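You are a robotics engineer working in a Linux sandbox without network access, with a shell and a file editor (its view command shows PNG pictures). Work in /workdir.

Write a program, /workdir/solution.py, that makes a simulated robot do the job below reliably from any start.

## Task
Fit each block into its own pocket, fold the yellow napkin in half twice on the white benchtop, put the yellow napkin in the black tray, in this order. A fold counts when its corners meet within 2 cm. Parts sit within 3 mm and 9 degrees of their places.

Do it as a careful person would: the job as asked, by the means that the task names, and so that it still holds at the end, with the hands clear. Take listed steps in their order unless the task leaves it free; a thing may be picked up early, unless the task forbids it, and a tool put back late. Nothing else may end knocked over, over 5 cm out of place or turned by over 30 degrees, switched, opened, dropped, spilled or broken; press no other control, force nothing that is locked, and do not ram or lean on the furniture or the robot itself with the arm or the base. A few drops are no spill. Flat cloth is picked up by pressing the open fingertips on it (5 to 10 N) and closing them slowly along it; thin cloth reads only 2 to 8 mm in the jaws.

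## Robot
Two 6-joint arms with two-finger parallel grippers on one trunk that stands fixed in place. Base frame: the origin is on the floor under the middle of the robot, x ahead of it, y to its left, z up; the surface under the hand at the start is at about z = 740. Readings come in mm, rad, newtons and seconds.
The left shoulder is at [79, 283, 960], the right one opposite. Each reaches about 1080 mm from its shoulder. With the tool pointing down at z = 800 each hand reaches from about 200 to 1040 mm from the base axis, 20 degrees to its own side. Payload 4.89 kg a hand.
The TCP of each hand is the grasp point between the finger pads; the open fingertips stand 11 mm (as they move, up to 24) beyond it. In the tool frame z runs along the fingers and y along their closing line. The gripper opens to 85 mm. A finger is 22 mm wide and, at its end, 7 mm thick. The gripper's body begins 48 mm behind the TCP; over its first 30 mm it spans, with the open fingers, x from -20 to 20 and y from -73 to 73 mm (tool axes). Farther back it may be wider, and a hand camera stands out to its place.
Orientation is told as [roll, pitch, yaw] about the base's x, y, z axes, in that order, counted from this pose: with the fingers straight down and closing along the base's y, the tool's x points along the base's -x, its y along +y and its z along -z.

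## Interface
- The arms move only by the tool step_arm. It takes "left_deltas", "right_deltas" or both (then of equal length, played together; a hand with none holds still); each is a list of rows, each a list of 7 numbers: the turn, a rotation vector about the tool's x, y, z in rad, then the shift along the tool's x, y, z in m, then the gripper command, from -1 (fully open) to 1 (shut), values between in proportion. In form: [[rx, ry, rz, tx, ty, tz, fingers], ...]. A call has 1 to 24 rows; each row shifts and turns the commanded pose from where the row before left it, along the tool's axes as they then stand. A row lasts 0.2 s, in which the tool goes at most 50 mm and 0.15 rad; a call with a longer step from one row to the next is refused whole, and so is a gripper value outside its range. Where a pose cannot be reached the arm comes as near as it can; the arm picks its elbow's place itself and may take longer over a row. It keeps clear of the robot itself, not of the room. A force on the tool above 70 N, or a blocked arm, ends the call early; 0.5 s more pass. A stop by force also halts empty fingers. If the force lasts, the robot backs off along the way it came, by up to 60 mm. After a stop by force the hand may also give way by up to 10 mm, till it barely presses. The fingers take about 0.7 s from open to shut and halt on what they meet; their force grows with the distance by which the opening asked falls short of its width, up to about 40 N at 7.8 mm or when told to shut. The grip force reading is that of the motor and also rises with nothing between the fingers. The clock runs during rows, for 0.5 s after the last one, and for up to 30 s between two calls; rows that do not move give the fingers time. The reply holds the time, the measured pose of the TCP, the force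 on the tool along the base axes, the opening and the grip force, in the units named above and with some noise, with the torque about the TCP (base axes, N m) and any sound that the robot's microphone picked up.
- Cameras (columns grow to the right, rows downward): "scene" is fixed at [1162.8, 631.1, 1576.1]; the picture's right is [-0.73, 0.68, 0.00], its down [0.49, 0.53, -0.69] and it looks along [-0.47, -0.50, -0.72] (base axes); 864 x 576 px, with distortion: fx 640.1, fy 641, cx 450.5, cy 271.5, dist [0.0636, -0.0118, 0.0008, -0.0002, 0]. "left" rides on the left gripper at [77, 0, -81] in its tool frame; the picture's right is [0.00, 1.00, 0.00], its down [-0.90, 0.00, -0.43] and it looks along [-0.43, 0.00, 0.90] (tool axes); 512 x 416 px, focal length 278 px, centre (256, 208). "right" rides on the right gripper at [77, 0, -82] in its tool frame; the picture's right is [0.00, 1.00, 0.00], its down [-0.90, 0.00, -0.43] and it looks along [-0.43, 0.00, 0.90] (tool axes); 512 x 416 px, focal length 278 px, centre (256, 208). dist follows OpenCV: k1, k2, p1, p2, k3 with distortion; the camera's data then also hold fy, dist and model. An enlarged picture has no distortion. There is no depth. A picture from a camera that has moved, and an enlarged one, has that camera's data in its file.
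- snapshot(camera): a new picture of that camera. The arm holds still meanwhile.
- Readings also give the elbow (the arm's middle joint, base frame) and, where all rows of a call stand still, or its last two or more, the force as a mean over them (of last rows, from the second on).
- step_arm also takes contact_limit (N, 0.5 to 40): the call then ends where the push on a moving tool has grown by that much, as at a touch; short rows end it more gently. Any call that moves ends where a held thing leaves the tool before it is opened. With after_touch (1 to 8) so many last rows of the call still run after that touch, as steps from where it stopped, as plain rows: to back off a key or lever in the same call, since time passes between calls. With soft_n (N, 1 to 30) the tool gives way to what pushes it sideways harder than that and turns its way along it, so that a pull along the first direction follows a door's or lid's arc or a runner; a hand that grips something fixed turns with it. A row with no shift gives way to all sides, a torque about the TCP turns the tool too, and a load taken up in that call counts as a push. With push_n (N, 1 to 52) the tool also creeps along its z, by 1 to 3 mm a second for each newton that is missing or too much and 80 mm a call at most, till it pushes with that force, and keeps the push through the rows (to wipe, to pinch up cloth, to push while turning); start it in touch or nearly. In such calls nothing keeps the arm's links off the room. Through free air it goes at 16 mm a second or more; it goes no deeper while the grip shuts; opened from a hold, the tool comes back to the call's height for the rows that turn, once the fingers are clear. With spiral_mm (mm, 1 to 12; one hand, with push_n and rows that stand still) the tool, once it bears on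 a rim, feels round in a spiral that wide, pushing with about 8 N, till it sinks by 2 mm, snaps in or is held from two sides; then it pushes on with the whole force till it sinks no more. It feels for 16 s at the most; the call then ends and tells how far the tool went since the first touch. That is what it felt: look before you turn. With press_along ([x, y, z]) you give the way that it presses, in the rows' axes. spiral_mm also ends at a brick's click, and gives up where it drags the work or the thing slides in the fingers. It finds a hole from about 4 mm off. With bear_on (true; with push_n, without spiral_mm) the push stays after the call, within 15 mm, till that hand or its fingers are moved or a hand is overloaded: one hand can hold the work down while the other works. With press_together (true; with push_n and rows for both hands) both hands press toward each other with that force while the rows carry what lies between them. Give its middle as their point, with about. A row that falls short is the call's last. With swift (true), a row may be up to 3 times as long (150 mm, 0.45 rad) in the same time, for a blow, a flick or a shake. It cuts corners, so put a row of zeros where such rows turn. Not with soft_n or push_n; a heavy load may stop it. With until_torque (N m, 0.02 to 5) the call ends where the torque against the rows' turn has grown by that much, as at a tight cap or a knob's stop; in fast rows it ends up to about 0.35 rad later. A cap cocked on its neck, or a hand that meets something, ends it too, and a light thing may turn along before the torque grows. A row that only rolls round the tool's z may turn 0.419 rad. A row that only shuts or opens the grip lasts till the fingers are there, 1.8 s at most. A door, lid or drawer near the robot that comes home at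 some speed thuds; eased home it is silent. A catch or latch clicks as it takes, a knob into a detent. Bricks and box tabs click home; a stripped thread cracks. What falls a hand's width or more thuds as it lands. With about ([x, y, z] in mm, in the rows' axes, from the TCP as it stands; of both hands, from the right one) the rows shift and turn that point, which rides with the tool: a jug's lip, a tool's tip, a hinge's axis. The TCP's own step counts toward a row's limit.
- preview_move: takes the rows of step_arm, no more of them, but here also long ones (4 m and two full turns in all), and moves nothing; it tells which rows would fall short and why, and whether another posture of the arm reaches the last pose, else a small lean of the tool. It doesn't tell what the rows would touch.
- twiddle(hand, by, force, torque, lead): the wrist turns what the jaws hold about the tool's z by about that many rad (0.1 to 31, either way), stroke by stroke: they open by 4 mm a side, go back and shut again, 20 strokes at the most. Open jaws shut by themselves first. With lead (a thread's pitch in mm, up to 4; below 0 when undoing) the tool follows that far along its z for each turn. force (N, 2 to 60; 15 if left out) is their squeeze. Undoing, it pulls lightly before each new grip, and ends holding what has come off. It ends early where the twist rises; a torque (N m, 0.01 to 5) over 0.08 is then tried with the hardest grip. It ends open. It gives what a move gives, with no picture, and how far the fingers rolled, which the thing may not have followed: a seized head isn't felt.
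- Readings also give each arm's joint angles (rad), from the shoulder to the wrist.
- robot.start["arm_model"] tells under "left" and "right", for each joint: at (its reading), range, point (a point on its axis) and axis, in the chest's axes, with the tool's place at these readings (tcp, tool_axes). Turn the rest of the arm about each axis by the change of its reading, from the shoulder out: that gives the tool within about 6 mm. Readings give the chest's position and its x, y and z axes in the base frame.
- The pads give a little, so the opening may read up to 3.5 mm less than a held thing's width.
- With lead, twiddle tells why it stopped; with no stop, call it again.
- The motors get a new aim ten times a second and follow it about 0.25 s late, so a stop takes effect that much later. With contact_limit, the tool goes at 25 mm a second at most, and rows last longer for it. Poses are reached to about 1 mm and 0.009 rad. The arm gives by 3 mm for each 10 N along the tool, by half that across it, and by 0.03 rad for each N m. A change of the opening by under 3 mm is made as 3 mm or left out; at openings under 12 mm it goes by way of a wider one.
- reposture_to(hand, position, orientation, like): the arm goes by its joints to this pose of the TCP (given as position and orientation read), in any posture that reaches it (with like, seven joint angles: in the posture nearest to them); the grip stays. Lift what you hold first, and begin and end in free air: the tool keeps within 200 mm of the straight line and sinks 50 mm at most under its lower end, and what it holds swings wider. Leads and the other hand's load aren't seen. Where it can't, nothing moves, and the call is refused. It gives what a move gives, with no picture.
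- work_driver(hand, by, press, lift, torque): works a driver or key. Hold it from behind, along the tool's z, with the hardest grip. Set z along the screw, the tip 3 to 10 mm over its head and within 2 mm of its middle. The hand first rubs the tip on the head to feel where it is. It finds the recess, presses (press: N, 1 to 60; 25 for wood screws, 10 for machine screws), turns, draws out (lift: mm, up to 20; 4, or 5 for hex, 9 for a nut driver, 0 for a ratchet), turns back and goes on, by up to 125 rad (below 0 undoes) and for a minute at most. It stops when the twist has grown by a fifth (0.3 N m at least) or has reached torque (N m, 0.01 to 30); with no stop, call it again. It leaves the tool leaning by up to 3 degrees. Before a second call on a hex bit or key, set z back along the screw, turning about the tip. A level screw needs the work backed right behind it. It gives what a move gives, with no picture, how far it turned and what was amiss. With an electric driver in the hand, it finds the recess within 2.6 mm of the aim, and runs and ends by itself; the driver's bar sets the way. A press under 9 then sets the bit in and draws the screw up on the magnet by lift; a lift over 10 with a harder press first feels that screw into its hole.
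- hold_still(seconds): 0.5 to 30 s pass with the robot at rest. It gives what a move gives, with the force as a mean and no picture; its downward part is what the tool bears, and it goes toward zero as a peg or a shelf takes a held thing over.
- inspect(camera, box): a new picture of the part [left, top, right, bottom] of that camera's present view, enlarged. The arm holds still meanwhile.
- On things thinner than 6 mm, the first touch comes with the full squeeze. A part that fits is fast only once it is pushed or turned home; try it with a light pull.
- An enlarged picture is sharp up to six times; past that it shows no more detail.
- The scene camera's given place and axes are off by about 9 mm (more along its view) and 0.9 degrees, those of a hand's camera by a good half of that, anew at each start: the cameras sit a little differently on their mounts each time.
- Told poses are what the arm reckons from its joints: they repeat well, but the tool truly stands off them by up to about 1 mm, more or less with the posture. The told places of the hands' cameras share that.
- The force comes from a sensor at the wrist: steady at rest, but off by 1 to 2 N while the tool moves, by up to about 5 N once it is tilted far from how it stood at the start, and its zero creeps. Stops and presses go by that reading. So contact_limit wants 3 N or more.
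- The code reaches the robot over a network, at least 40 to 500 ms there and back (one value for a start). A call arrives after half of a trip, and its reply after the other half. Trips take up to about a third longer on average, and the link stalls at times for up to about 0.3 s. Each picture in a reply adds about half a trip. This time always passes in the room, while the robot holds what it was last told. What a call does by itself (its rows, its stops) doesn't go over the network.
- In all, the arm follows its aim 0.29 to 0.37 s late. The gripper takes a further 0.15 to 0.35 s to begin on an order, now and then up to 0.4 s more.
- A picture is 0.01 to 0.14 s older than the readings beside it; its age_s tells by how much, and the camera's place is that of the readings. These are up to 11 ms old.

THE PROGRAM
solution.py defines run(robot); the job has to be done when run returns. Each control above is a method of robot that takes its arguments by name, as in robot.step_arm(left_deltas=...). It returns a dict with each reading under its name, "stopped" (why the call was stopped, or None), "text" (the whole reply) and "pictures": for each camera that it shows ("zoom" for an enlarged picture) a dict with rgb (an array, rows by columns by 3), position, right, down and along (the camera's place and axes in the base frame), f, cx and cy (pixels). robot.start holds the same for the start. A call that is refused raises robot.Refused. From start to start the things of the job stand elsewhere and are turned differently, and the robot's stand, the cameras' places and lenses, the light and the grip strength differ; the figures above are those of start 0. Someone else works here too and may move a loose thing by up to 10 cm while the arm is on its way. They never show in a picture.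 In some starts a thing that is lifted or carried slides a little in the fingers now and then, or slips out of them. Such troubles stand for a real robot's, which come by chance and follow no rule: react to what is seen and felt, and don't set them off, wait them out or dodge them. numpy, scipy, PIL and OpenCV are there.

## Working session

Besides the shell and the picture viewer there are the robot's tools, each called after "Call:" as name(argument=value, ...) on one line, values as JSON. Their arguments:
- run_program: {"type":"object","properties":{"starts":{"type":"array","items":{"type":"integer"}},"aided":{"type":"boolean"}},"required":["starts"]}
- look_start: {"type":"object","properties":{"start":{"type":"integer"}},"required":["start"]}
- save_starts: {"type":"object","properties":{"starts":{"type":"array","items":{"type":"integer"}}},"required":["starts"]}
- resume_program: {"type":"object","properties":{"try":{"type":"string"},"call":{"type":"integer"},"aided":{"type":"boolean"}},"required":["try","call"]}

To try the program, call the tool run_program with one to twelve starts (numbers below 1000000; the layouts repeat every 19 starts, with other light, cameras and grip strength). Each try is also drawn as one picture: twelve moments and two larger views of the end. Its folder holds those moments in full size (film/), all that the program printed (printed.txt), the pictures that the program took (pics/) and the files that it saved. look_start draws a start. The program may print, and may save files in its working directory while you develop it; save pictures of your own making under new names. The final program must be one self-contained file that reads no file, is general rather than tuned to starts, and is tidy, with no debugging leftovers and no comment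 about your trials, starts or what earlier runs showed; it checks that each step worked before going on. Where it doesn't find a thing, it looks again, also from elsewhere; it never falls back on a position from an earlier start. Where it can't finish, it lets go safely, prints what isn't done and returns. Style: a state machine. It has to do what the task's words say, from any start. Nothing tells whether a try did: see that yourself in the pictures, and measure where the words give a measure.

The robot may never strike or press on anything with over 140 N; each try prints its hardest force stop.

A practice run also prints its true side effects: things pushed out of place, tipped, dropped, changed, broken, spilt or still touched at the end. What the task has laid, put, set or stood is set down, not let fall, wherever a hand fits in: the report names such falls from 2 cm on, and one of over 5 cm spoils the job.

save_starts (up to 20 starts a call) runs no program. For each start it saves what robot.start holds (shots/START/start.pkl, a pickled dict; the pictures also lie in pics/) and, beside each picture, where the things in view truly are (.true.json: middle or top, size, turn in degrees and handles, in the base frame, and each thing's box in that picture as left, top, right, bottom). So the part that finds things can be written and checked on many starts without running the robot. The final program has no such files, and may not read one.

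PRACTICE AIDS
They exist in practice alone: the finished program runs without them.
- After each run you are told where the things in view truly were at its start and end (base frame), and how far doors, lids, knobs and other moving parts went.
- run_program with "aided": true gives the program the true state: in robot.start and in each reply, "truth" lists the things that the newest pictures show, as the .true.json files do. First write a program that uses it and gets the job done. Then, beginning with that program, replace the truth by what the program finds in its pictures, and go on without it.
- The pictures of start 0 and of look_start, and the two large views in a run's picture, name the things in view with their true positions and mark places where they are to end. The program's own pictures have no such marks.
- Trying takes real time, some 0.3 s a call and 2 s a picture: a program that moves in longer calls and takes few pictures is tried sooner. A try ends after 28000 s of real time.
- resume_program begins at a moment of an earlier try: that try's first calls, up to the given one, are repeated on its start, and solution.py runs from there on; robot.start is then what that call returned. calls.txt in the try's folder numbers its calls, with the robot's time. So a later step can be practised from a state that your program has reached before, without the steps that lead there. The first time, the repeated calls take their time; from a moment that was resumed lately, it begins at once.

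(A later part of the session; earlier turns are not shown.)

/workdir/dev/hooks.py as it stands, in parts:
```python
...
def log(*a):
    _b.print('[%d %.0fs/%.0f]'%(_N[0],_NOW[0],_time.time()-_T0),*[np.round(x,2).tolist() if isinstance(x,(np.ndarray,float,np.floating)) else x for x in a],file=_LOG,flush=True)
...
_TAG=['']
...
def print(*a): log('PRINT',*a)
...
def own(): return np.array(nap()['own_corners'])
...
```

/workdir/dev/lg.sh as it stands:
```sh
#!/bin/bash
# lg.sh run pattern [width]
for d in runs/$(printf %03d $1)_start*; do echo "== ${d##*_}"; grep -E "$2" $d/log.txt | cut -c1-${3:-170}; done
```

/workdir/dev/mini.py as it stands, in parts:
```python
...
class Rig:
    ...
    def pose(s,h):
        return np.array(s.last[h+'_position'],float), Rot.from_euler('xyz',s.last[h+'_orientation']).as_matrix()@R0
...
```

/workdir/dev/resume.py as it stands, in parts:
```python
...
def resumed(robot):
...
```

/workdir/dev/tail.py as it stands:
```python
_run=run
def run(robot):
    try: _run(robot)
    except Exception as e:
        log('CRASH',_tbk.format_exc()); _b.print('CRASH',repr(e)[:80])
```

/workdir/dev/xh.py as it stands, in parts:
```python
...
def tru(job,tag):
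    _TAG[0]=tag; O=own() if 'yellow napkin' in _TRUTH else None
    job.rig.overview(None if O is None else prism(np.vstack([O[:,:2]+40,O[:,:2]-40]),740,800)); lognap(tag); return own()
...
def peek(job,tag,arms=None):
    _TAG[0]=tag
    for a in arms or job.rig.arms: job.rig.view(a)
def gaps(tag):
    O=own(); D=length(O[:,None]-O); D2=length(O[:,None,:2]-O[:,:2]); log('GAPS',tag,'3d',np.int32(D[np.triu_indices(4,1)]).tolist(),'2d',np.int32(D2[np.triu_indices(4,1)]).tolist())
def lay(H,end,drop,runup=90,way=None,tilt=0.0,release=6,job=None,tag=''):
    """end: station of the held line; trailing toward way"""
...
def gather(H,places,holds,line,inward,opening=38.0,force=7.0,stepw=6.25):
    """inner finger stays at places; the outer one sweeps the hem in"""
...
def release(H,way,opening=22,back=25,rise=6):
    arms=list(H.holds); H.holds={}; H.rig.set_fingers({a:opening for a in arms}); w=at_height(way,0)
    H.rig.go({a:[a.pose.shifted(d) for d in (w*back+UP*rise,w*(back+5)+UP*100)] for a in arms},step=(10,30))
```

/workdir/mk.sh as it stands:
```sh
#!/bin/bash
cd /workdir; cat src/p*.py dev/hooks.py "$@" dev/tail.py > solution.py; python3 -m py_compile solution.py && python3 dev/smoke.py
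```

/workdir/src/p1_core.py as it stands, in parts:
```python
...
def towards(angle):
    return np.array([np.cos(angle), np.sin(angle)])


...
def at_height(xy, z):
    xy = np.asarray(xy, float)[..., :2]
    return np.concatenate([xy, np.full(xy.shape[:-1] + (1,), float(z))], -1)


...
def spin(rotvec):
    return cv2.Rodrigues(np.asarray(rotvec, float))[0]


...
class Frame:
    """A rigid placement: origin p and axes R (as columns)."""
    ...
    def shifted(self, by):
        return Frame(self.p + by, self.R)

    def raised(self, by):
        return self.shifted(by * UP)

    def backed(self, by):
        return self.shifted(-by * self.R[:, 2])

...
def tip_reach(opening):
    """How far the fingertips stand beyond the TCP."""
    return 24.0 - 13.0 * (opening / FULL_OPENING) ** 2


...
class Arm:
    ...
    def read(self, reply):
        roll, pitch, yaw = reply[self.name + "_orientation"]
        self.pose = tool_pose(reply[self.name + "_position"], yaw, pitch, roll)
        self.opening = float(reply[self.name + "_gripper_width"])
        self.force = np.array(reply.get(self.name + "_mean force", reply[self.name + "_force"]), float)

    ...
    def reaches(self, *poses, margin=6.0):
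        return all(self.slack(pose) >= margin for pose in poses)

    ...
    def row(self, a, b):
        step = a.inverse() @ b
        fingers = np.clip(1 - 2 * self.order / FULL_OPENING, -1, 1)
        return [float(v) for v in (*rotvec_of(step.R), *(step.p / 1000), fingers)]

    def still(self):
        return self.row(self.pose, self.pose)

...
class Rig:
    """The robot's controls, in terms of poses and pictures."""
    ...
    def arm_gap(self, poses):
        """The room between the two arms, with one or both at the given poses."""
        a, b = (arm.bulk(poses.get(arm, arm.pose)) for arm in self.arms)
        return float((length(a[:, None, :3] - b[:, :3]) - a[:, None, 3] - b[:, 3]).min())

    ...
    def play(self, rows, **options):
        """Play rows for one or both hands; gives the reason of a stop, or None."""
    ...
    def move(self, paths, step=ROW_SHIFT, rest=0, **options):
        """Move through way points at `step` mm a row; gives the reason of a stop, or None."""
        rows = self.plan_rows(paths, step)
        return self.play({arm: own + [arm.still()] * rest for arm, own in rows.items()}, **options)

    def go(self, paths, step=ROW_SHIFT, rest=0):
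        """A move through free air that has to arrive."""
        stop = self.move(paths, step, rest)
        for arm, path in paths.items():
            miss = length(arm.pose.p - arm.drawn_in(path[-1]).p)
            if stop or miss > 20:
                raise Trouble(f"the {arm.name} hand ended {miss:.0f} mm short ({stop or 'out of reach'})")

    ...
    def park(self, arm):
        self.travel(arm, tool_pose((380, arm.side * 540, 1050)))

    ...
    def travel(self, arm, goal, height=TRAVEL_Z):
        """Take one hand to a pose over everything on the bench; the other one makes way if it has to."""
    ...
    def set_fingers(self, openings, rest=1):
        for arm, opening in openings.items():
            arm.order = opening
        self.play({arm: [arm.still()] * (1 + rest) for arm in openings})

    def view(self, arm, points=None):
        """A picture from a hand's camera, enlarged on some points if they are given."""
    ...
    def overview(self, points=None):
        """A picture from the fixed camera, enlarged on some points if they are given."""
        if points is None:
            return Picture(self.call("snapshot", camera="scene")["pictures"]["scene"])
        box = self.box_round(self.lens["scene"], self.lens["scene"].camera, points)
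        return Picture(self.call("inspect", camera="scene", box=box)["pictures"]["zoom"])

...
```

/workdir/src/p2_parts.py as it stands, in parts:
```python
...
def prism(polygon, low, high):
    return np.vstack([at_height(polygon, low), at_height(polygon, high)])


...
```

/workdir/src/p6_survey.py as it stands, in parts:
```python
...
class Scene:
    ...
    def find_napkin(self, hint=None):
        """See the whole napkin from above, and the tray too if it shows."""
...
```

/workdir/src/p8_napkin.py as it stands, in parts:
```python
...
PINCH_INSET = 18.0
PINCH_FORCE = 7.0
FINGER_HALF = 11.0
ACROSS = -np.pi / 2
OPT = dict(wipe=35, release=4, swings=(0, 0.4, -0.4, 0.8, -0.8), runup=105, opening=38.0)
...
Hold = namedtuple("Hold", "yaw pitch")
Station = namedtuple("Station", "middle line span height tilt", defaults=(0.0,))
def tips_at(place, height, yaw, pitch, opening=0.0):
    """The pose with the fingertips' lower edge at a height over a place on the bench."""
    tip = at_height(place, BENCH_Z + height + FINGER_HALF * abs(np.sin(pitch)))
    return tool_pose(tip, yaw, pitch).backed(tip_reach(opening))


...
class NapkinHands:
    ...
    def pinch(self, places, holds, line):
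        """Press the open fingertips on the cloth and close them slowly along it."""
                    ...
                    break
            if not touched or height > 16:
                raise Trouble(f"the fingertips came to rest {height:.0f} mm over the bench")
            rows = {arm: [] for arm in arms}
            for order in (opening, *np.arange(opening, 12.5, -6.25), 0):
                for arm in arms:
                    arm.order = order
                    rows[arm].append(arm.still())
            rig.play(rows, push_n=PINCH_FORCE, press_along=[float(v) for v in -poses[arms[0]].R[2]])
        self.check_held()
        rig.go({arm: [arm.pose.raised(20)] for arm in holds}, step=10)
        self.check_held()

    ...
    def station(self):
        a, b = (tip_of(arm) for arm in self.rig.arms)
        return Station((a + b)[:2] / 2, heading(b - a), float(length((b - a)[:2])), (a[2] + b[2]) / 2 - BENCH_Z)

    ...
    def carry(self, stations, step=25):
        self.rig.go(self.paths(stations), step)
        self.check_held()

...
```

View /workdir/v/a.png

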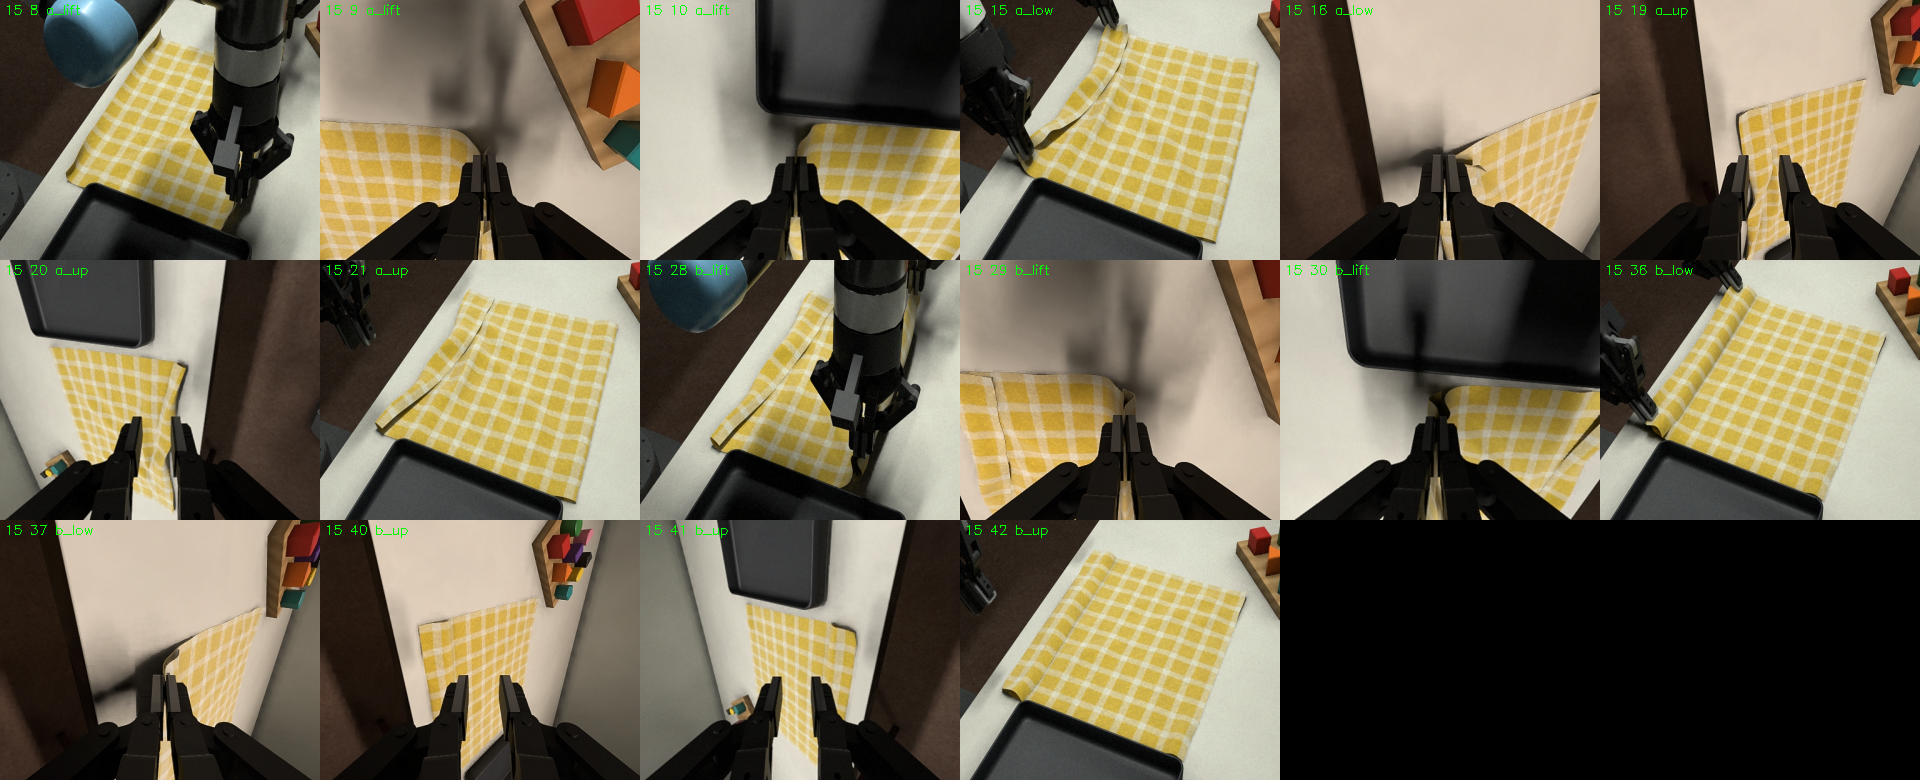

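```bash
cd /workdir
sed -n 294,298p runs/011_start15/calls.txt
cat > dev/x1.py <<'E'
def run(robot):
    job=resumed(robot); H=job.napkin_hands; rig=job.rig; L,R=rig.arms
    O=tru(job,'begin'); y=-184
    rig.go({L:[L.pose.shifted((0,300,0))]})
    gather(H,{L:np.array([799-37.,y])},{L:Hold(-np.pi/2,0)},np.pi,(-1,0)); tru(job,'a_gathered'); peek(job,'a_gathered',[L])
    hold=Hold(-np.pi,-0.5); pose=tips_at((646,y),0,0,-0.5,38); log('GAP',rig.arm_gap({R:pose}),rig.arm_gap({R:pose.raised(70)}))
    R.order=38; rig.go({R:[pose.raised(150).shifted((-80,-150,0)),pose.raised(70)]})
    rig.travel=lambda *a:None
    H.pinch({R:np.array([646.,y])},{R:hold},np.pi); H.holds={L:Hold(-np.pi/2,0),R:hold}; tru(job,'a_pinched'); peek(job,'a_pinched')
    del rig.travel
    s=H.station(); log('ST',s)
    end=Station(np.array([s.middle[0],-70.]),np.pi,s.span,6)
    lay(H,end,150,job=job,tag='a_',tilt=0.5,release=12)
    H.holds={}; rig.set_fingers({L:38,R:24}); peek(job,'a_open')
    rig.go({a:[a.pose.shifted(d) for d in ((0,25,8),(0,30,100))] for a in (L,R)},step=(10,30)); peek(job,'a_up'); O=tru(job,'a_up'); gaps('fold2')
    rig.go({R:[R.pose.shifted((-100,-200,50))]}); rig.park(R); _TAG[0]='a_look'; c=job.scene.find_napkin(np.array([700,-150]))
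E
./mk.sh dev/resume.py dev/xh.py dev/x1.py | tail -3
```

```text
294 538.4 s step_arm
295 538.5 s snapshot
296 538.8 s inspect
297 543.1 s step_arm
298 544.2 s step_arm
smoke ok
```

Call:
resume_program(try="011_start15", call=296, aided=true)

```text
start 15: the program ran to its end; ended at 603 s after 42 calls; force stops 0; side effects: none; picture: runs/013_start15/film.png
truly, at the start (base frame, mm): block board middle [955.0, 77.0, 750.0], turned 40.0 degrees; square block middle [925.0, 253.0, 761.0], turned 166.0 degrees; round block middle [708.0, 32.0, 761.0], turned -103.0 degrees; hexagonal block middle [652.0, -49.0, 761.0], turned -45.0 degrees; triangular block middle [817.0, 362.0, 761.0], turned 133.0 degrees; oblong block middle [677.0, 112.0, 761.0], turned -30.0 degrees; half-round block middle [810.0, 13.0, 761.0], turned -86.0 degrees; pentagonal block middle [741.0, 303.0, 761.0], turned 18.0 degrees; oval block middle [792.0, 108.0, 761.0], turned -159.0 degrees; trapezoid block middle [647.0, 395.0, 761.0], turned -75.0 degrees; yellow napkin middle [818.0, -199.0, 760.0], its own corners [[808.0, -108.0, 741.0], [742.0, -179.0, 741.0], [819.0, -292.0, 741.0], [905.0, -139.0, 741.0]], 27% lying open; white benchtop top [925.0, -150.0, 740.0], turned -90.0 degrees; kit tray top [770.0, -485.0, 744.0], turned -90.0 degrees; black tray middle [770.0, -485.0, 755.0], turned -90.0 degrees
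truly, at the end (base frame, mm): block board middle [955.0, 77.0, 750.0], turned 40.0 degrees; square block middle [877.0, 84.0, 768.0], turned 129.0 degrees; round block middle [919.0, 119.0, 768.0], turned -95.0 degrees; hexagonal block middle [962.0, 155.0, 768.0], turned -21.0 degrees; triangular block middle [910.0, 37.0, 768.0], turned 160.0 degrees; oblong block middle [955.0, 77.0, 768.0], turned 39.0 degrees; half-round block middle [997.0, 114.0, 768.0], turned 40.0 degrees; pentagonal block middle [948.0, 0.0, 768.0], turned -33.0 degrees; oval block middle [990.0, 34.0, 768.0], turned -141.0 degrees; trapezoid block middle [1034.0, 69.0, 768.0], turned 40.0 degrees; yellow napkin middle [716.0, -122.0, 748.0], its own corners [[831.0, -104.0, 741.0], [796.0, -110.0, 755.0], [769.0, -183.0, 742.0], [779.0, -226.0, 746.0]], 30% lying open; white benchtop top [925.0, -150.0, 740.0], turned -90.0 degrees; kit tray top [770.0, -485.0, 744.0], turned -90.0 degrees
```

```bash
cd /workdir; dev/lg.sh 13 "NAP|CLOTH|PINCH|TAUT|PRINT|CRASH|GAP|GATH|Trouble|ST " 200; python3 dev/sh.py 5 380 13_15 a_ x
```

```text
== start15
[1 0s/100] NAP begin [[798, -15, 746], [783, -36, 741], [799, -352, 741], [799, -348, 742]] open 0.49 top 752.0
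[7 557s/125] GATHERED [(8.1, [-12.0, 13.0, 2.0])]
[8 557s/126] NAP a_gathered [[803, -30, 744], [783, -48, 741], [798, -340, 741], [799, -335, 742]] open 0.45 top 765.0
[9 557s/127] GAP 39.07 4.94
[10 560s/140] PINCH ('r', [646.0, -184.0], [-3.14, -0.5], 'corner at 193')
[14 574s/192] PINCHED [1.5]
[15 574s/193] NAP a_pinched [[785, -24, 743], [771, -46, 741], [788, -338, 741], [788, -334, 742]] open 0.44 top 765.0
[17 574s/194] ST Station(middle=array([ 698.50222886, -177.8664564 ]), line=-3.02008539179297, span=103.38966269024812, height=np.float64(14.448765818151514), tilt=0.0)
[19 579s/210] NAP a_hang [[797, -248, 806], [771, -259, 811], [761, -269, 747], [793, -342, 793]] open 0.14 top 930.0
[21 582s/223] NAP a_touch [[795, -164, 744], [772, -184, 753], [771, -276, 744], [782, -312, 741]] open 0.2 top 861.0
[23 585s/238] NAP a_low [[831, -104, 741], [796, -109, 755], [769, -183, 742], [780, -223, 745]] open 0.29 top 782.0
[32 590s/252] NAP a_up [[831, -104, 741], [796, -110, 755], [769, -183, 742], [779, -226, 746]] open 0.3 top 771.0
[32 590s/252] GAPS fold2 3d [38, 100, 132, 78, 117, 44] 2d [35, 100, 132, 77, 117, 44]
[38 602s/260] NAP  [[831, -104, 741], [796, -110, 755], [769, -183, 742], [779, -226, 746]] open 0.3 top 771.0
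[38 602s/260] CLOTH area 0.3 sides [165.0, 289.0, 251.0, 160.0] misfit 89.47 hems [(165, 2), (162, 1), (125, 0), (92, 2)]
```

View /workdir/v/a.png

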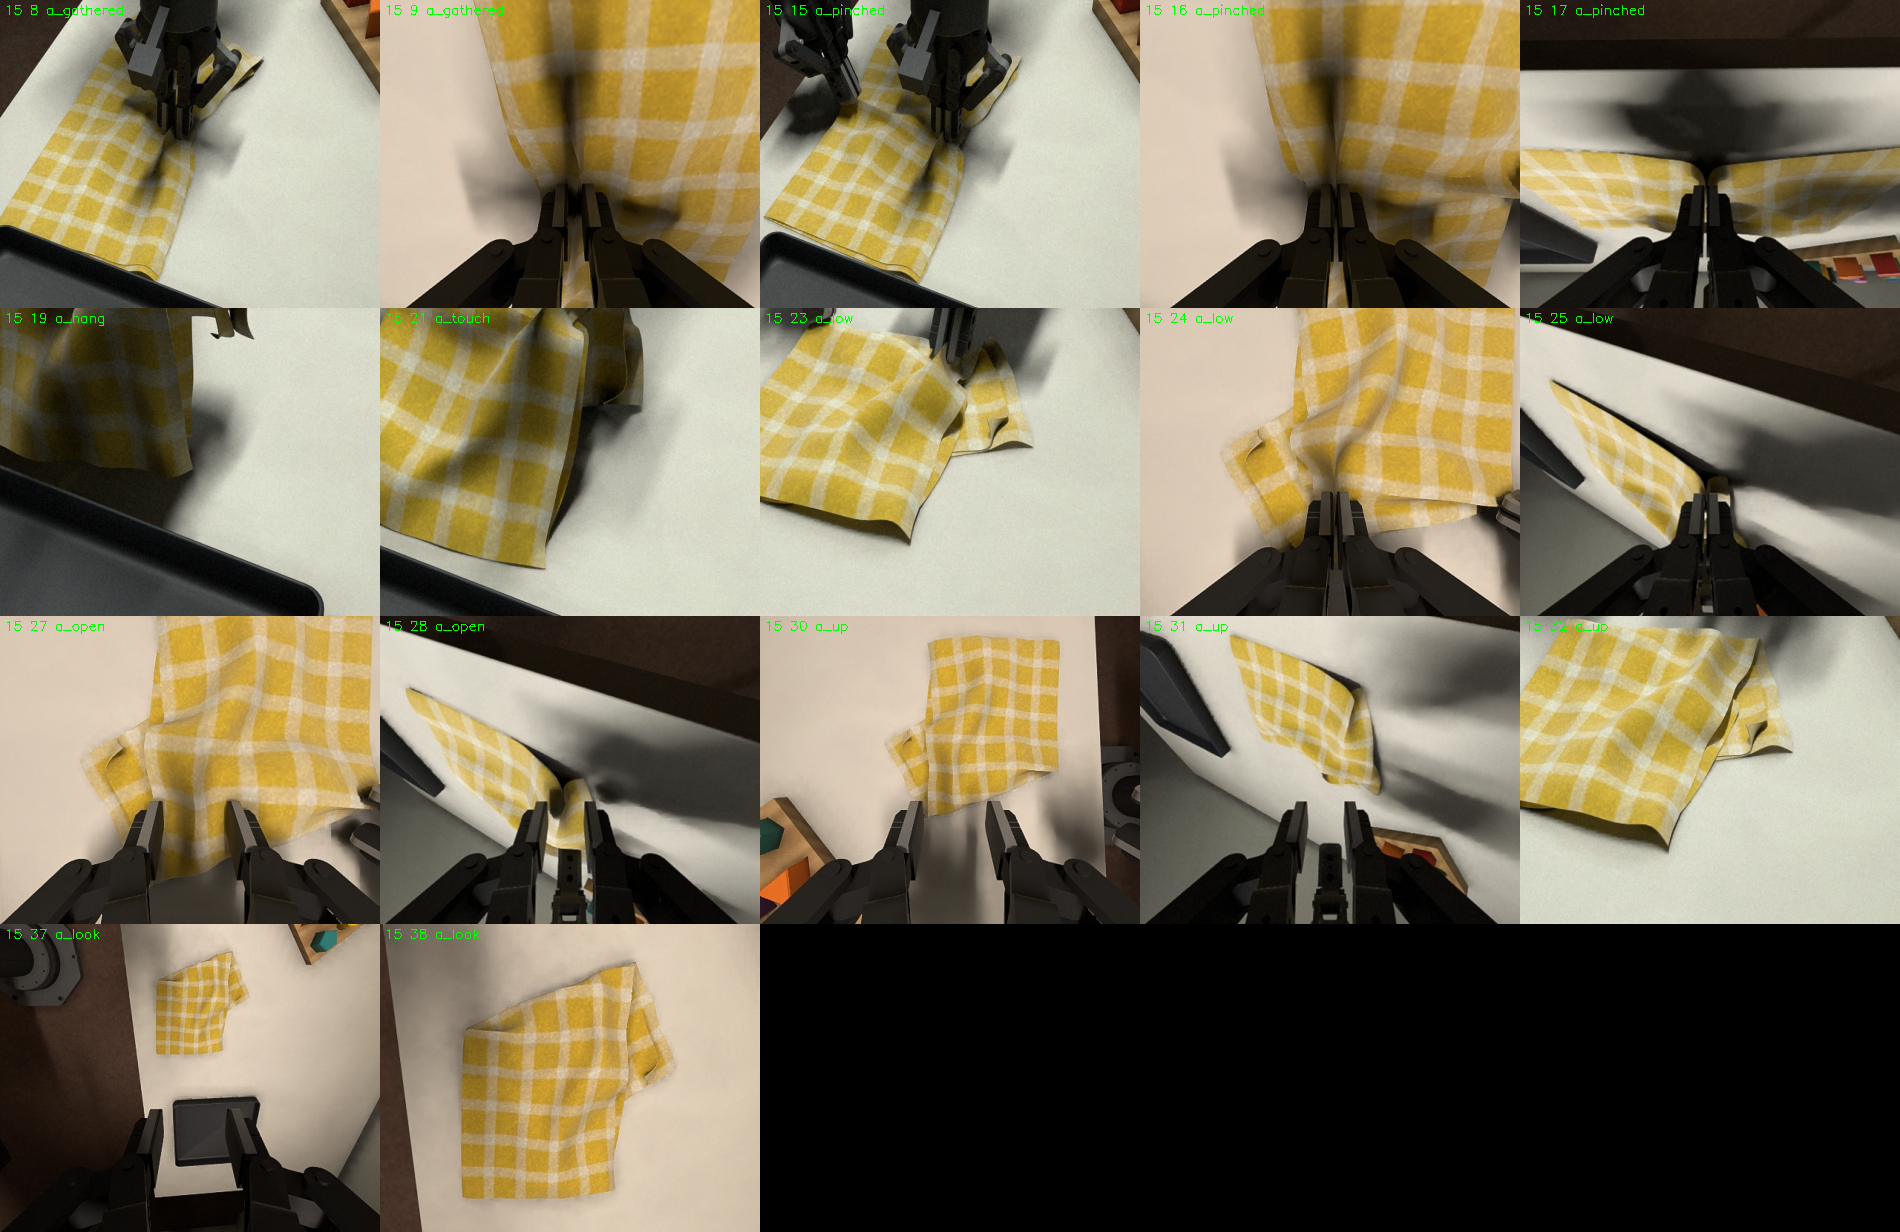

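```bash
cd /workdir
cat >> dev/xh.py <<'E'
def trial(H,a,place,yaw,opening=38.0,force=7.0,stepw=6.25,bias=0.0,pitch=0.0,undo=True,tag='t',job=None):
    """bias +1: the finger on the tool's +y side stays"""
    rig=H.rig; pose=tips_at(place,0,yaw,pitch,opening); a.order=opening
    rig.travel(a,pose.raised(40),height=800); rig.move({a:[pose.raised(-8)]},step=5,contact_limit=4); z0=a.pose.p[2]-pose.p[2]
    before=own(); yv=pose.R[:,1]*bias; rows=[a.still()]; last=opening; seq=(*np.arange(opening-stepw,12.4,-stepw),0)
    for order in seq:
        a.order=order
        if bias: rows.append(a.row(a.pose,a.pose.shifted(yv*(last-max(order,4))/2)))
        rows.append(a.still()); last=order
    pa=[float(v) for v in -pose.R[2]]
    rig.play({a:rows},push_n=force,press_along=pa); w=a.opening
    _TAG[0]=tag; rig.view(a); job.rig.overview(prism(np.array([place-60,place+60]),740,790))
    log('TRIAL',tag,place,'open',opening,'F',force,'step',stepw,'bias',bias,'z0',z0,'-> jaws',w,'moved',np.int32(own()-before)[:,:2].tolist())
    if undo:
        rows=[]; last=4
        for order in (*seq[-2::-1],opening,opening+4):
            a.order=order
            if bias: rows.append(a.row(a.pose,a.pose.shifted(-yv*(order-last)/2)))
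            rows.append(a.still()); last=order
        rig.play({a:rows},push_n=force,press_along=pa); rig.go({a:[a.pose.raised(45)]},step=15); rig.view(a); log('UNDONE',np.int32(own()-before)[:,:2].tolist())
E
cat > dev/x1.py <<'E'
def run(robot):
    job=resumed(robot); H=job.napkin_hands; rig=job.rig; L,R=rig.arms
    O=tru(job,'begin'); rig.park(L)
    for i,(y,kw) in enumerate([(-184,{}),(-250,dict(force=16)),(-120,dict(bias=1)),(-300,dict(opening=60,stepw=6.7)),(-184,dict(force=3.5)),(-220,dict(force=28)),(-150,dict(stepw=3.2))]):
        O=own(); edge=(O[2,0]+O[3,0]+O[0,0])/3
        trial(H,R,np.array([edge-13,y]),0,job=job,tag='t%d'%i,**kw)
    for i,(y,kw) in enumerate([(-184,{}),(-260,dict(force=16))]):
        trial(H,R,np.array([634+12,y]),0,job=job,tag='tc%d'%i,**kw)
E
./mk.sh dev/resume.py dev/xh.py dev/x1.py | tail -3
```

```text
smoke ok
```

Call:
resume_program(try="011_start15", call=296, aided=true)

```text
start 15: the program ran to its end; ended at 663 s after 55 calls; force stops 0; side effects: none; picture: runs/014_start15/film.png
truly, at the start (base frame, mm): block board middle [955.0, 77.0, 750.0], turned 40.0 degrees; square block middle [925.0, 253.0, 761.0], turned 166.0 degrees; round block middle [708.0, 32.0, 761.0], turned -103.0 degrees; hexagonal block middle [652.0, -49.0, 761.0], turned -45.0 degrees; triangular block middle [817.0, 362.0, 761.0], turned 133.0 degrees; oblong block middle [677.0, 112.0, 761.0], turned -30.0 degrees; half-round block middle [810.0, 13.0, 761.0], turned -86.0 degrees; pentagonal block middle [741.0, 303.0, 761.0], turned 18.0 degrees; oval block middle [792.0, 108.0, 761.0], turned -159.0 degrees; trapezoid block middle [647.0, 395.0, 761.0], turned -75.0 degrees; yellow napkin middle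 [818.0, -199.0, 760.0], its own corners [[808.0, -108.0, 741.0], [742.0, -179.0, 741.0], [819.0, -292.0, 741.0], [905.0, -139.0, 741.0]], 27% lying open; white benchtop top [925.0, -150.0, 740.0], turned -90.0 degrees; kit tray top [770.0, -485.0, 744.0], turned -90.0 degrees; black tray middle [770.0, -485.0, 755.0], turned -90.0 degrees
truly, at the end (base frame, mm): block board middle [955.0, 77.0, 750.0], turned 40.0 degrees; square block middle [877.0, 84.0, 768.0], turned 129.0 degrees; round block middle [919.0, 119.0, 768.0], turned -95.0 degrees; hexagonal block middle [962.0, 155.0, 768.0], turned -21.0 degrees; triangular block middle [910.0, 37.0, 768.0], turned 160.0 degrees; oblong block middle [955.0, 77.0, 768.0], turned 39.0 degrees; half-round block middle [997.0, 114.0, 768.0], turned 40.0 degrees; pentagonal block middle [948.0, 0.0, 768.0], turned -33.0 degrees; oval block middle [990.0, 34.0, 768.0], turned -141.0 degrees; trapezoid block middle [1034.0, 69.0, 768.0], turned 40.0 degrees; yellow napkin middle [751.0, -188.0, 744.0], its own corners [[835.0, -35.0, 747.0], [806.0, -51.0, 741.0], [834.0, -338.0, 741.0], [829.0, -316.0, 742.0]], 47% lying open; white benchtop top [925.0, -150.0, 740.0], turned -90.0 degrees; kit tray top [770.0, -485.0, 744.0], turned -90.0 degrees; black tray middle [770.0, -485.0, 755.0], turned -90.0 degrees
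CRASH Trouble('the right hand ended 16 mm short (stopped in row 3 (right hand): the he
```

```bash
cd /workdir; dev/lg.sh 14 "TRIAL|UNDONE|CRASH|Trouble" 200; python3 dev/sh.py 6 300 14_15 t x
```

```text
== start15
[7 560s/46] TRIAL t0 [785.67, -184.0] open 38.0 F 7.0 step 6.25 bias 0.0 z0 3.8 -> jaws 1.9 moved [[18, -18], [4, -5], [8, 10], [11, 17]]
[10 564s/62] UNDONE [[16, -15], [3, -3], [5, 4], [7, 7]]
[15 572s/90] TRIAL t1 [795.0, -250.0] open 38.0 F 16 step 6.25 bias 0.0 z0 3.6 -> jaws 1.5 moved [[6, -8], [6, -7], [14, 17], [12, 19]]
[18 580s/123] UNDONE [[6, -8], [6, -7], [5, -2], [4, -2]]
[23 588s/150] TRIAL t2 [799.67, -120.0] open 38.0 F 7.0 step 6.25 bias 1 z0 3.8 -> jaws 1.9 moved [[6, -2], [2, 2], [4, 3], [9, 13]]
[26 593s/168] UNDONE [[6, 0], [2, 1], [4, 4], [9, 13]]
[31 607s/208] TRIAL t3 [806.0, -300.0] open 60 F 7.0 step 6.7 bias 0.0 z0 3.68 -> jaws 3.3 moved [[2, -3], [3, -3], [9, 33], [1, 30]]
[34 611s/226] UNDONE [[2, -3], [3, -3], [12, 20], [9, 26]]
[39 624s/265] TRIAL t4 [815.33, -184.0] open 38.0 F 3.5 step 6.25 bias 0.0 z0 3.7 -> jaws 1.9 moved [[9, -11], [10, -11], [1, -5], [4, -6]]
[42 629s/280] UNDONE [[-1, 7], [1, 4], [0, -8], [4, -9]]
[47 642s/331] TRIAL t5 [816.33, -220.0] open 38.0 F 28 step 6.25 bias 0.0 z0 3.8 -> jaws 1.5 moved [[8, -4], [8, -7], [10, 5], [12, 6]]
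[50 662s/400] UNDONE [[8, -3], [8, -7], [12, 3], [-4, 8]]
[51 663s/403] CRASH Traceback (most recent call last):
    raise Trouble(f"the {arm.name} hand ended {miss:.0f} mm short ({stop or 'out of reach'})")
<run_path>.Trouble: the right hand ended 16 mm short (stopped in row 3 (right hand): the held thing left the tool; the commanded pose is now the measured one)
```

View /workdir/v/a.png

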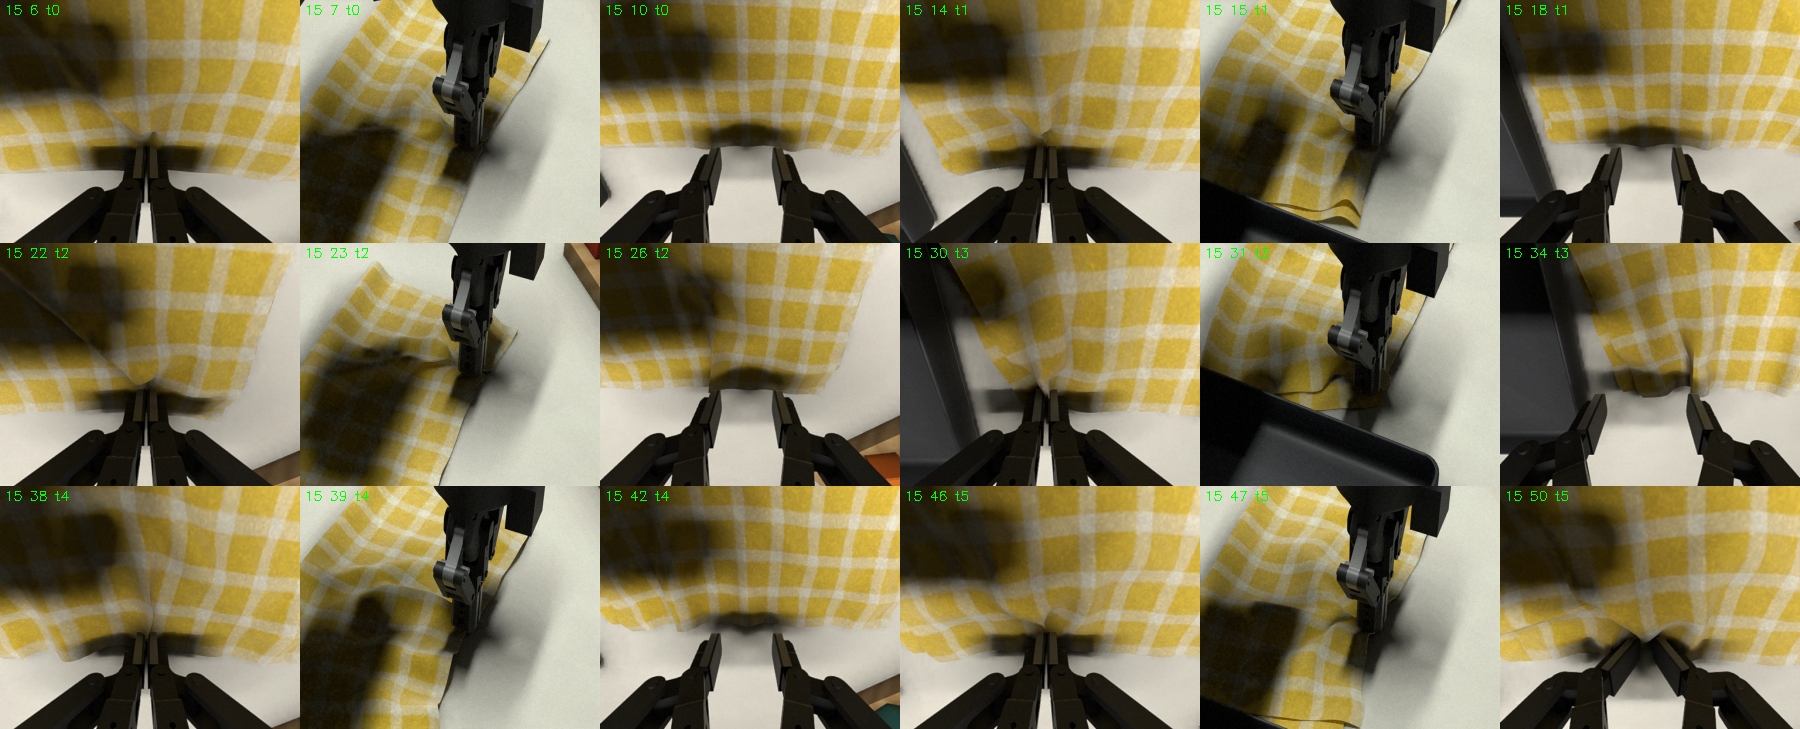

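```bash
cd /workdir
cat dev/v5.py | head -20; cat > dev/w1.py <<'E'
exec(open('dev/common.py').read())
S=start(15)[0]
class Rb:
    start=S
rig=Rig(Rb()); L,R=rig.arms
def best(mid,line,span,pitches,tilts=(0,),h=0):
    out=[]
    for pl in pitches:
        for pr in pitches:
            for fl in (0,np.pi):
                for fr in (0,np.pi):
                    g=1e9
                    for tilt in tilts:
                        P={}
                        for arm,f,p in ((L,fl,pl),(R,fr,pr)):
                            place=mid-arm.side*towards(line)*span/2
                            yaw=line+(arm is R)*np.pi+f
                            pose=tips_at(place,h,yaw,(-p if f==0 else p),38); tip=pose.backed(-tip_reach(0)).p
                            P[arm]=Frame(tip,spin(tilt*at_height(towards(line),0)))@pose.shifted(-tip)
                        if not all(a.reaches(p) for a,p in P.items()): g=-999;break
                        g=min(g,rig.arm_gap(P))
                    if g>12: out.append((max(pl,pr)+0.1*(pl+pr),pl,pr,int(fl>0),int(fr>0),round(g)))
    return min(out)[1:] if out else None
for mid in ((700,-180),(700,-50),(760,-180)):
    print(mid)
    for d in (-90,-60,-45,-30,0,30,45,60,90):
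        line=ACROSS+np.radians(d)
        print('  ',d,'span141',best(np.array(mid),line,141,(0,.1,.2,.3,.4,.5)),'tilt+',best(np.array(mid),line,141,(0,.1,.2,.3,.4,.5),(0,.5)),' span298',best(np.array(mid),line,298,(0,.1,.2,.3,.4,.5)),'+',best(np.array(mid),line,298,(0,.2,.4),(0,.5)),'-',best(np.array(mid),line,298,(0,.2,.4),(0,-.5)))
E
python3 dev/w1.py
```

```text
exec(open('dev/common.py').read())
class FakeRig: pass
def fake(i):
    s,T=start(i); rig=FakeRig(); rig.left,rig.right=rig.arms=[Arm(n,s) for n in('left','right')]; rig.lens={n:Picture(d) for n,d in s['pictures'].items()}
    rig.arm_gap=lambda poses: Rig.arm_gap(rig,poses)
    S=Scene(rig); S.board=tboard(T['block board']); tr=T['kit tray']['top']; S.tray=Frame(at_height(tr,740)); S.front=tr[0]-200
    S.loose={sh:tblock(sh,T[sh.name+' block']) for sh in SHAPES if sh.name+' block' in T}
    p=rig.lens['scene']; S.napkin=S.spot_napkin(p,Colours(p,S.tints['scene']))
    return rig,S,T
if __name__=='__main__':
  for i in range(19):
    rig,S,T=fake(i); H=BlockHand(rig,S); out=[]; t=time.time()
    while S.loose:
        try: H.plan()
        except Trouble as e: out.append('FAIL '+str([s.name for s in S.loose])); break
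        out.append(f"{H.shape.name[:4]}{'' if H.for_pocket else '*'} {H.grip.cost:.0f}")
        if H.for_pocket: del S.loose[H.shape]; S.seated.add(H.shape)
        else: S.loose[H.shape]=H.grip.goal
        if len(out)>14: break
    print(i,'%.1fs'%(time.time()-t),' '.join(out))
(700, -180)
   -90 span141 None tilt+ None  span298 None + None - None
   -60 span141 (0.1, 0.2, 0, 0, 18) tilt+ (0.1, 0.2, 0, 0, 18)  span298 None + None - None
   -45 span141 (0.1, 0.2, 0, 0, 18) tilt+ (0.1, 0.2, 0, 0, 18)  span298 (0, 0, 0, 0, 134) + (0, 0, 0, 0, 134) - None
   -30 span141 (0.1, 0.2, 0, 0, 18) tilt+ (0.1, 0.2, 0, 0, 18)  span298 (0, 0, 0, 0, 134) + (0, 0, 0, 0, 134) - None
   0 span141 (0.1, 0.2, 0, 0, 18) tilt+ (0.1, 0.2, 0, 0, 18)  span298 (0, 0, 0, 0, 134) + (0, 0, 0, 0, 134) - (0, 0, 0, 0, 134)
   30 span141 (0.1, 0.2, 0, 0, 18) tilt+ (0.1, 0.2, 0, 0, 18)  span298 (0, 0, 0, 0, 134) + (0, 0, 0, 0, 134) - (0, 0, 0, 0, 134)
   45 span141 (0.1, 0.2, 0, 0, 18) tilt+ (0.1, 0.2, 0, 0, 18)  span298 (0, 0, 0, 0, 126) + (0, 0, 0, 0, 120) - (0, 0, 0, 0, 126)
   60 span141 (0.1, 0.2, 0, 0, 18) tilt+ (0.1, 0.2, 0, 0, 18)  span298 (0, 0, 0, 0, 108) + (0, 0, 0, 0, 101) - (0, 0, 0, 0, 108)
   90 span141 (0.1, 0.2, 0, 0, 12) tilt+ (0.1, 0.2, 0, 0, 12)  span298 (0, 0, 0, 0, 83) + (0, 0, 0, 1, 56) - (0, 0, 0, 0, 83)
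(700, -50)
   -90 span141 (0.1, 0.2, 0, 0, 18) tilt+ (0.1, 0.2, 0, 0, 15)  span298 (0, 0, 0, 0, 97) + (0, 0, 0, 0, 92) - None
   -60 span141 (0.1, 0.2, 0, 0, 18) tilt+ (0.1, 0.2, 0, 0, 18)  span298 (0, 0, 0, 0, 131) + (0, 0, 0, 0, 127) - None
   -45 span141 (0.1, 0.2, 0, 0, 18) tilt+ (0.1, 0.2, 0, 0, 18)  span298 (0, 0, 0, 0, 134) + (0, 0, 0, 0, 134) - None
   -30 span141 (0.1, 0.2, 0, 0, 18) tilt+ (0.1, 0.2, 0, 0, 18)  span298 (0, 0, 0, 0, 134) + (0, 0, 0, 0, 134) - None
   0 span141 (0.1, 0.2, 0, 0, 18) tilt+ (0.1, 0.2, 0, 0, 18)  span298 (0, 0, 0, 0, 134) + (0, 0, 0, 0, 134) - (0, 0, 0, 0, 134)
   30 span141 (0.1, 0.2, 0, 0, 18) tilt+ (0.1, 0.2, 0, 0, 18)  span298 (0, 0, 0, 0, 134) + (0, 0, 0, 0, 134) - (0, 0, 0, 0, 134)
   45 span141 (0.1, 0.2, 0, 0, 18) tilt+ (0.1, 0.2, 0, 0, 18)  span298 (0, 0, 0, 0, 134) + (0, 0, 0, 0, 134) - (0, 0, 0, 0, 134)
   60 span141 (0.1, 0.2, 0, 0, 18) tilt+ (0.1, 0.2, 0, 0, 18)  span298 (0, 0, 0, 0, 121) + (0, 0, 0, 0, 115) - None
   90 span141 (0.1, 0.2, 0, 0, 18) tilt+ (0.3, 0.3, 0, 1, 21)  span298 (0, 0, 0, 0, 92) + (0, 0, 0, 0, 86) - None
(760, -180)
   -90 span141 None tilt+ None  span298 None + None - None
   -60 span141 None tilt+ None  span298 None + None - None
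   -45 span141 None tilt+ None  span298 None + None - None
   -30 span141 (0.1, 0.2, 0, 0, 18) tilt+ (0.1, 0.2, 0, 0, 18)  span298 (0, 0, 0, 0, 134) + (0, 0, 0, 0, 134) - None
   0 span141 (0.1, 0.2, 0, 0, 18) tilt+ (0.1, 0.2, 0, 0, 18)  span298 (0, 0, 0, 0, 134) + (0, 0, 0, 0, 134) - (0.4, 0, 0, 0, 189)
   30 span141 (0.1, 0.2, 0, 0, 18) tilt+ (0.1, 0.2, 0, 0, 18)  span298 (0, 0, 0, 0, 134) + (0, 0, 0, 0, 134) - (0, 0, 0, 0, 134)
   45 span141 (0.1, 0.2, 0, 0, 18) tilt+ (0.1, 0.2, 0, 0, 18)  span298 (0, 0, 0, 0, 126) + (0, 0, 0, 0, 121) - None
   60 span141 (0.1, 0.2, 0, 0, 18) tilt+ (0.1, 0.2, 0, 0, 18)  span298 (0, 0, 0, 0, 108) + (0, 0, 0, 0, 102) - None
   90 span141 (0.3, 0.1, 0, 0, 32) tilt+ (0.3, 0.3, 0, 1, 21)  span298 (0, 0, 0, 1, 68) + (0, 0, 0, 1, 40) - None
```

```bash
cd /workdir; sed -i 's/^PINCH_FORCE = 7.0/PINCH_FORCE = 7.0/; s/rig.play(rows, push_n=PINCH_FORCE,/rig.play(rows, push_n=OPT.get("force", PINCH_FORCE),/' src/p8_napkin.py
cat > dev/x1.py <<'E'
def run(robot):
    job=resumed(robot); H=job.napkin_hands; rig=job.rig; L,R=rig.arms
    O=tru(job,'begin'); y=-184; OPT['force']=16
    places={L:np.array([634+18.,y]),R:np.array([799-20.,y])}; holds={L:Hold(0,-0.22),R:Hold(np.pi,-0.22)}
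    log('GAP',rig.arm_gap({a:tips_at(places[a],0,h.yaw,h.pitch,38) for a,h in holds.items()}))
    H.pinch(places,holds,0); tru(job,'a_pinched'); peek(job,'a_pinched')
    s=H.station(); log('ST',s)
    H.carry([s._replace(height=70)],step=15); tru(job,'a_half'); peek(job,'a_half')
    end=Station(np.array([s.middle[0],-250.]),0,s.span,6)
    lay(H,end,146,job=job,tag='a_',tilt=0.5,release=8)
    release(H,(0,-1),26); peek(job,'a_up'); O=tru(job,'a_up'); gaps('fold2')
    rig.go({R:[R.pose.shifted((0,-200,50))]}); rig.park(R); _TAG[0]='a_look'; c=job.scene.find_napkin(np.array([700,-150]))
E
./mk.sh dev/resume.py dev/xh.py dev/x1.py | tail -3
```

```text
<run_path>.Trouble: the fingertips came to rest -8 mm over the bench
```

Call:
resume_program(try="011_start15", call=296, aided=true)

```text
start 15: the program ran to its end; ended at 573 s after 25 calls; force stops 0; side effects: kit napkin is still touched; picture: runs/015_start15/film.png
truly, at the start (base frame, mm): block board middle [955.0, 77.0, 750.0], turned 40.0 degrees; square block middle [925.0, 253.0, 761.0], turned 166.0 degrees; round block middle [708.0, 32.0, 761.0], turned -103.0 degrees; hexagonal block middle [652.0, -49.0, 761.0], turned -45.0 degrees; triangular block middle [817.0, 362.0, 761.0], turned 133.0 degrees; oblong block middle [677.0, 112.0, 761.0], turned -30.0 degrees; half-round block middle [810.0, 13.0, 761.0], turned -86.0 degrees; pentagonal block middle [741.0, 303.0, 761.0], turned 18.0 degrees; oval block middle [792.0, 108.0, 761.0], turned -159.0 degrees; trapezoid block middle [647.0, 395.0, 761.0], turned -75.0 degrees; yellow napkin middle [818.0, -199.0, 760.0], its own corners [[808.0, -108.0, 741.0], [742.0, -179.0, 741.0], [819.0, -292.0, 741.0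], [905.0, -139.0, 741.0]], 27% lying open; white benchtop top [925.0, -150.0, 740.0], turned -90.0 degrees; kit tray top [770.0, -485.0, 744.0], turned -90.0 degrees; black tray middle [770.0, -485.0, 755.0], turned -90.0 degrees
truly, at the end (base frame, mm): block board middle [955.0, 77.0, 750.0], turned 40.0 degrees; square block middle [877.0, 84.0, 768.0], turned 129.0 degrees; round block middle [919.0, 119.0, 768.0], turned -95.0 degrees; hexagonal block middle [962.0, 155.0, 768.0], turned -21.0 degrees; triangular block middle [910.0, 37.0, 768.0], turned 160.0 degrees; oblong block middle [955.0, 77.0, 768.0], turned 39.0 degrees; half-round block middle [997.0, 114.0, 768.0], turned 40.0 degrees; pentagonal block middle [948.0, 0.0, 768.0], turned -33.0 degrees; oval block middle [990.0, 34.0, 768.0], turned -141.0 degrees; trapezoid block middle [1034.0, 69.0, 768.0], turned 40.0 degrees; yellow napkin middle [712.0, -89.0, 772.0], its own corners [[809.0, -32.0, 743.0], [754.0, -27.0, 741.0], [761.0, -61.0, 741.0], [804.0, -56.0, 745.0]], 21% lying open; white benchtop top [925.0, -150.0, 740.0], turned -90.0 degrees; kit tray top [770.0, -485.0, 744.0], turned -90.0 degrees; black tray middle [770.0, -485.0, 755.0], turned -90.0 degrees
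CRASH Trouble('the left hand ended 143 mm short (out of reach)')
```

```bash
cd /workdir; dev/lg.sh 15 "NAP|CLOTH|PINCH|TAUT|PRINT|CRASH|GAP|GATH|Trouble|ST " 200; python3 dev/sh.py 6 300 15_15 a_ x
```

```text
== start15
[1 0s/5] NAP begin [[798, -15, 746], [783, -36, 741], [799, -352, 741], [799, -348, 742]] open 0.49 top 752.0
[1 0s/5] GAP 22.67
[1 0s/5] PINCH ('l', [652.0, -184.0], [0.0, -0.22], 'corner at 198') ('r', [779.0, -184.0], [3.14, -0.22], 'corner at 148')
[7 560s/62] PINCHED [3.7, 1.9]
[8 560s/64] NAP a_pinched [[801, -33, 744], [785, -52, 740], [803, -334, 741], [803, -330, 742]] open 0.45 top 769.0
[10 560s/68] ST Station(middle=array([ 715.7218251, -184.1234056]), line=-0.00481087682584594, span=125.48693612229916, height=np.float64(15.399022674540902), tilt=0.0)
[12 562s/79] NAP a_half [[801, -65, 747], [784, -80, 741], [799, -306, 741], [799, -302, 742]] open 0.37 top 826.0
[16 566s/109] NAP a_hang [[789, -16, 760], [745, -20, 756], [760, -47, 741], [795, -10, 764]] open 0.08 top 927.0
[18 569s/132] NAP a_touch [[799, -15, 741], [755, -21, 749], [760, -52, 741], [799, -45, 750]] open 0.18 top 858.0
[21 573s/166] CRASH Traceback (most recent call last):
    raise Trouble(f"the {arm.name} hand ended {miss:.0f} mm short ({stop or 'out of reach'})")
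<run_path>.Trouble: the left hand ended 143 mm short (out of reach)
```

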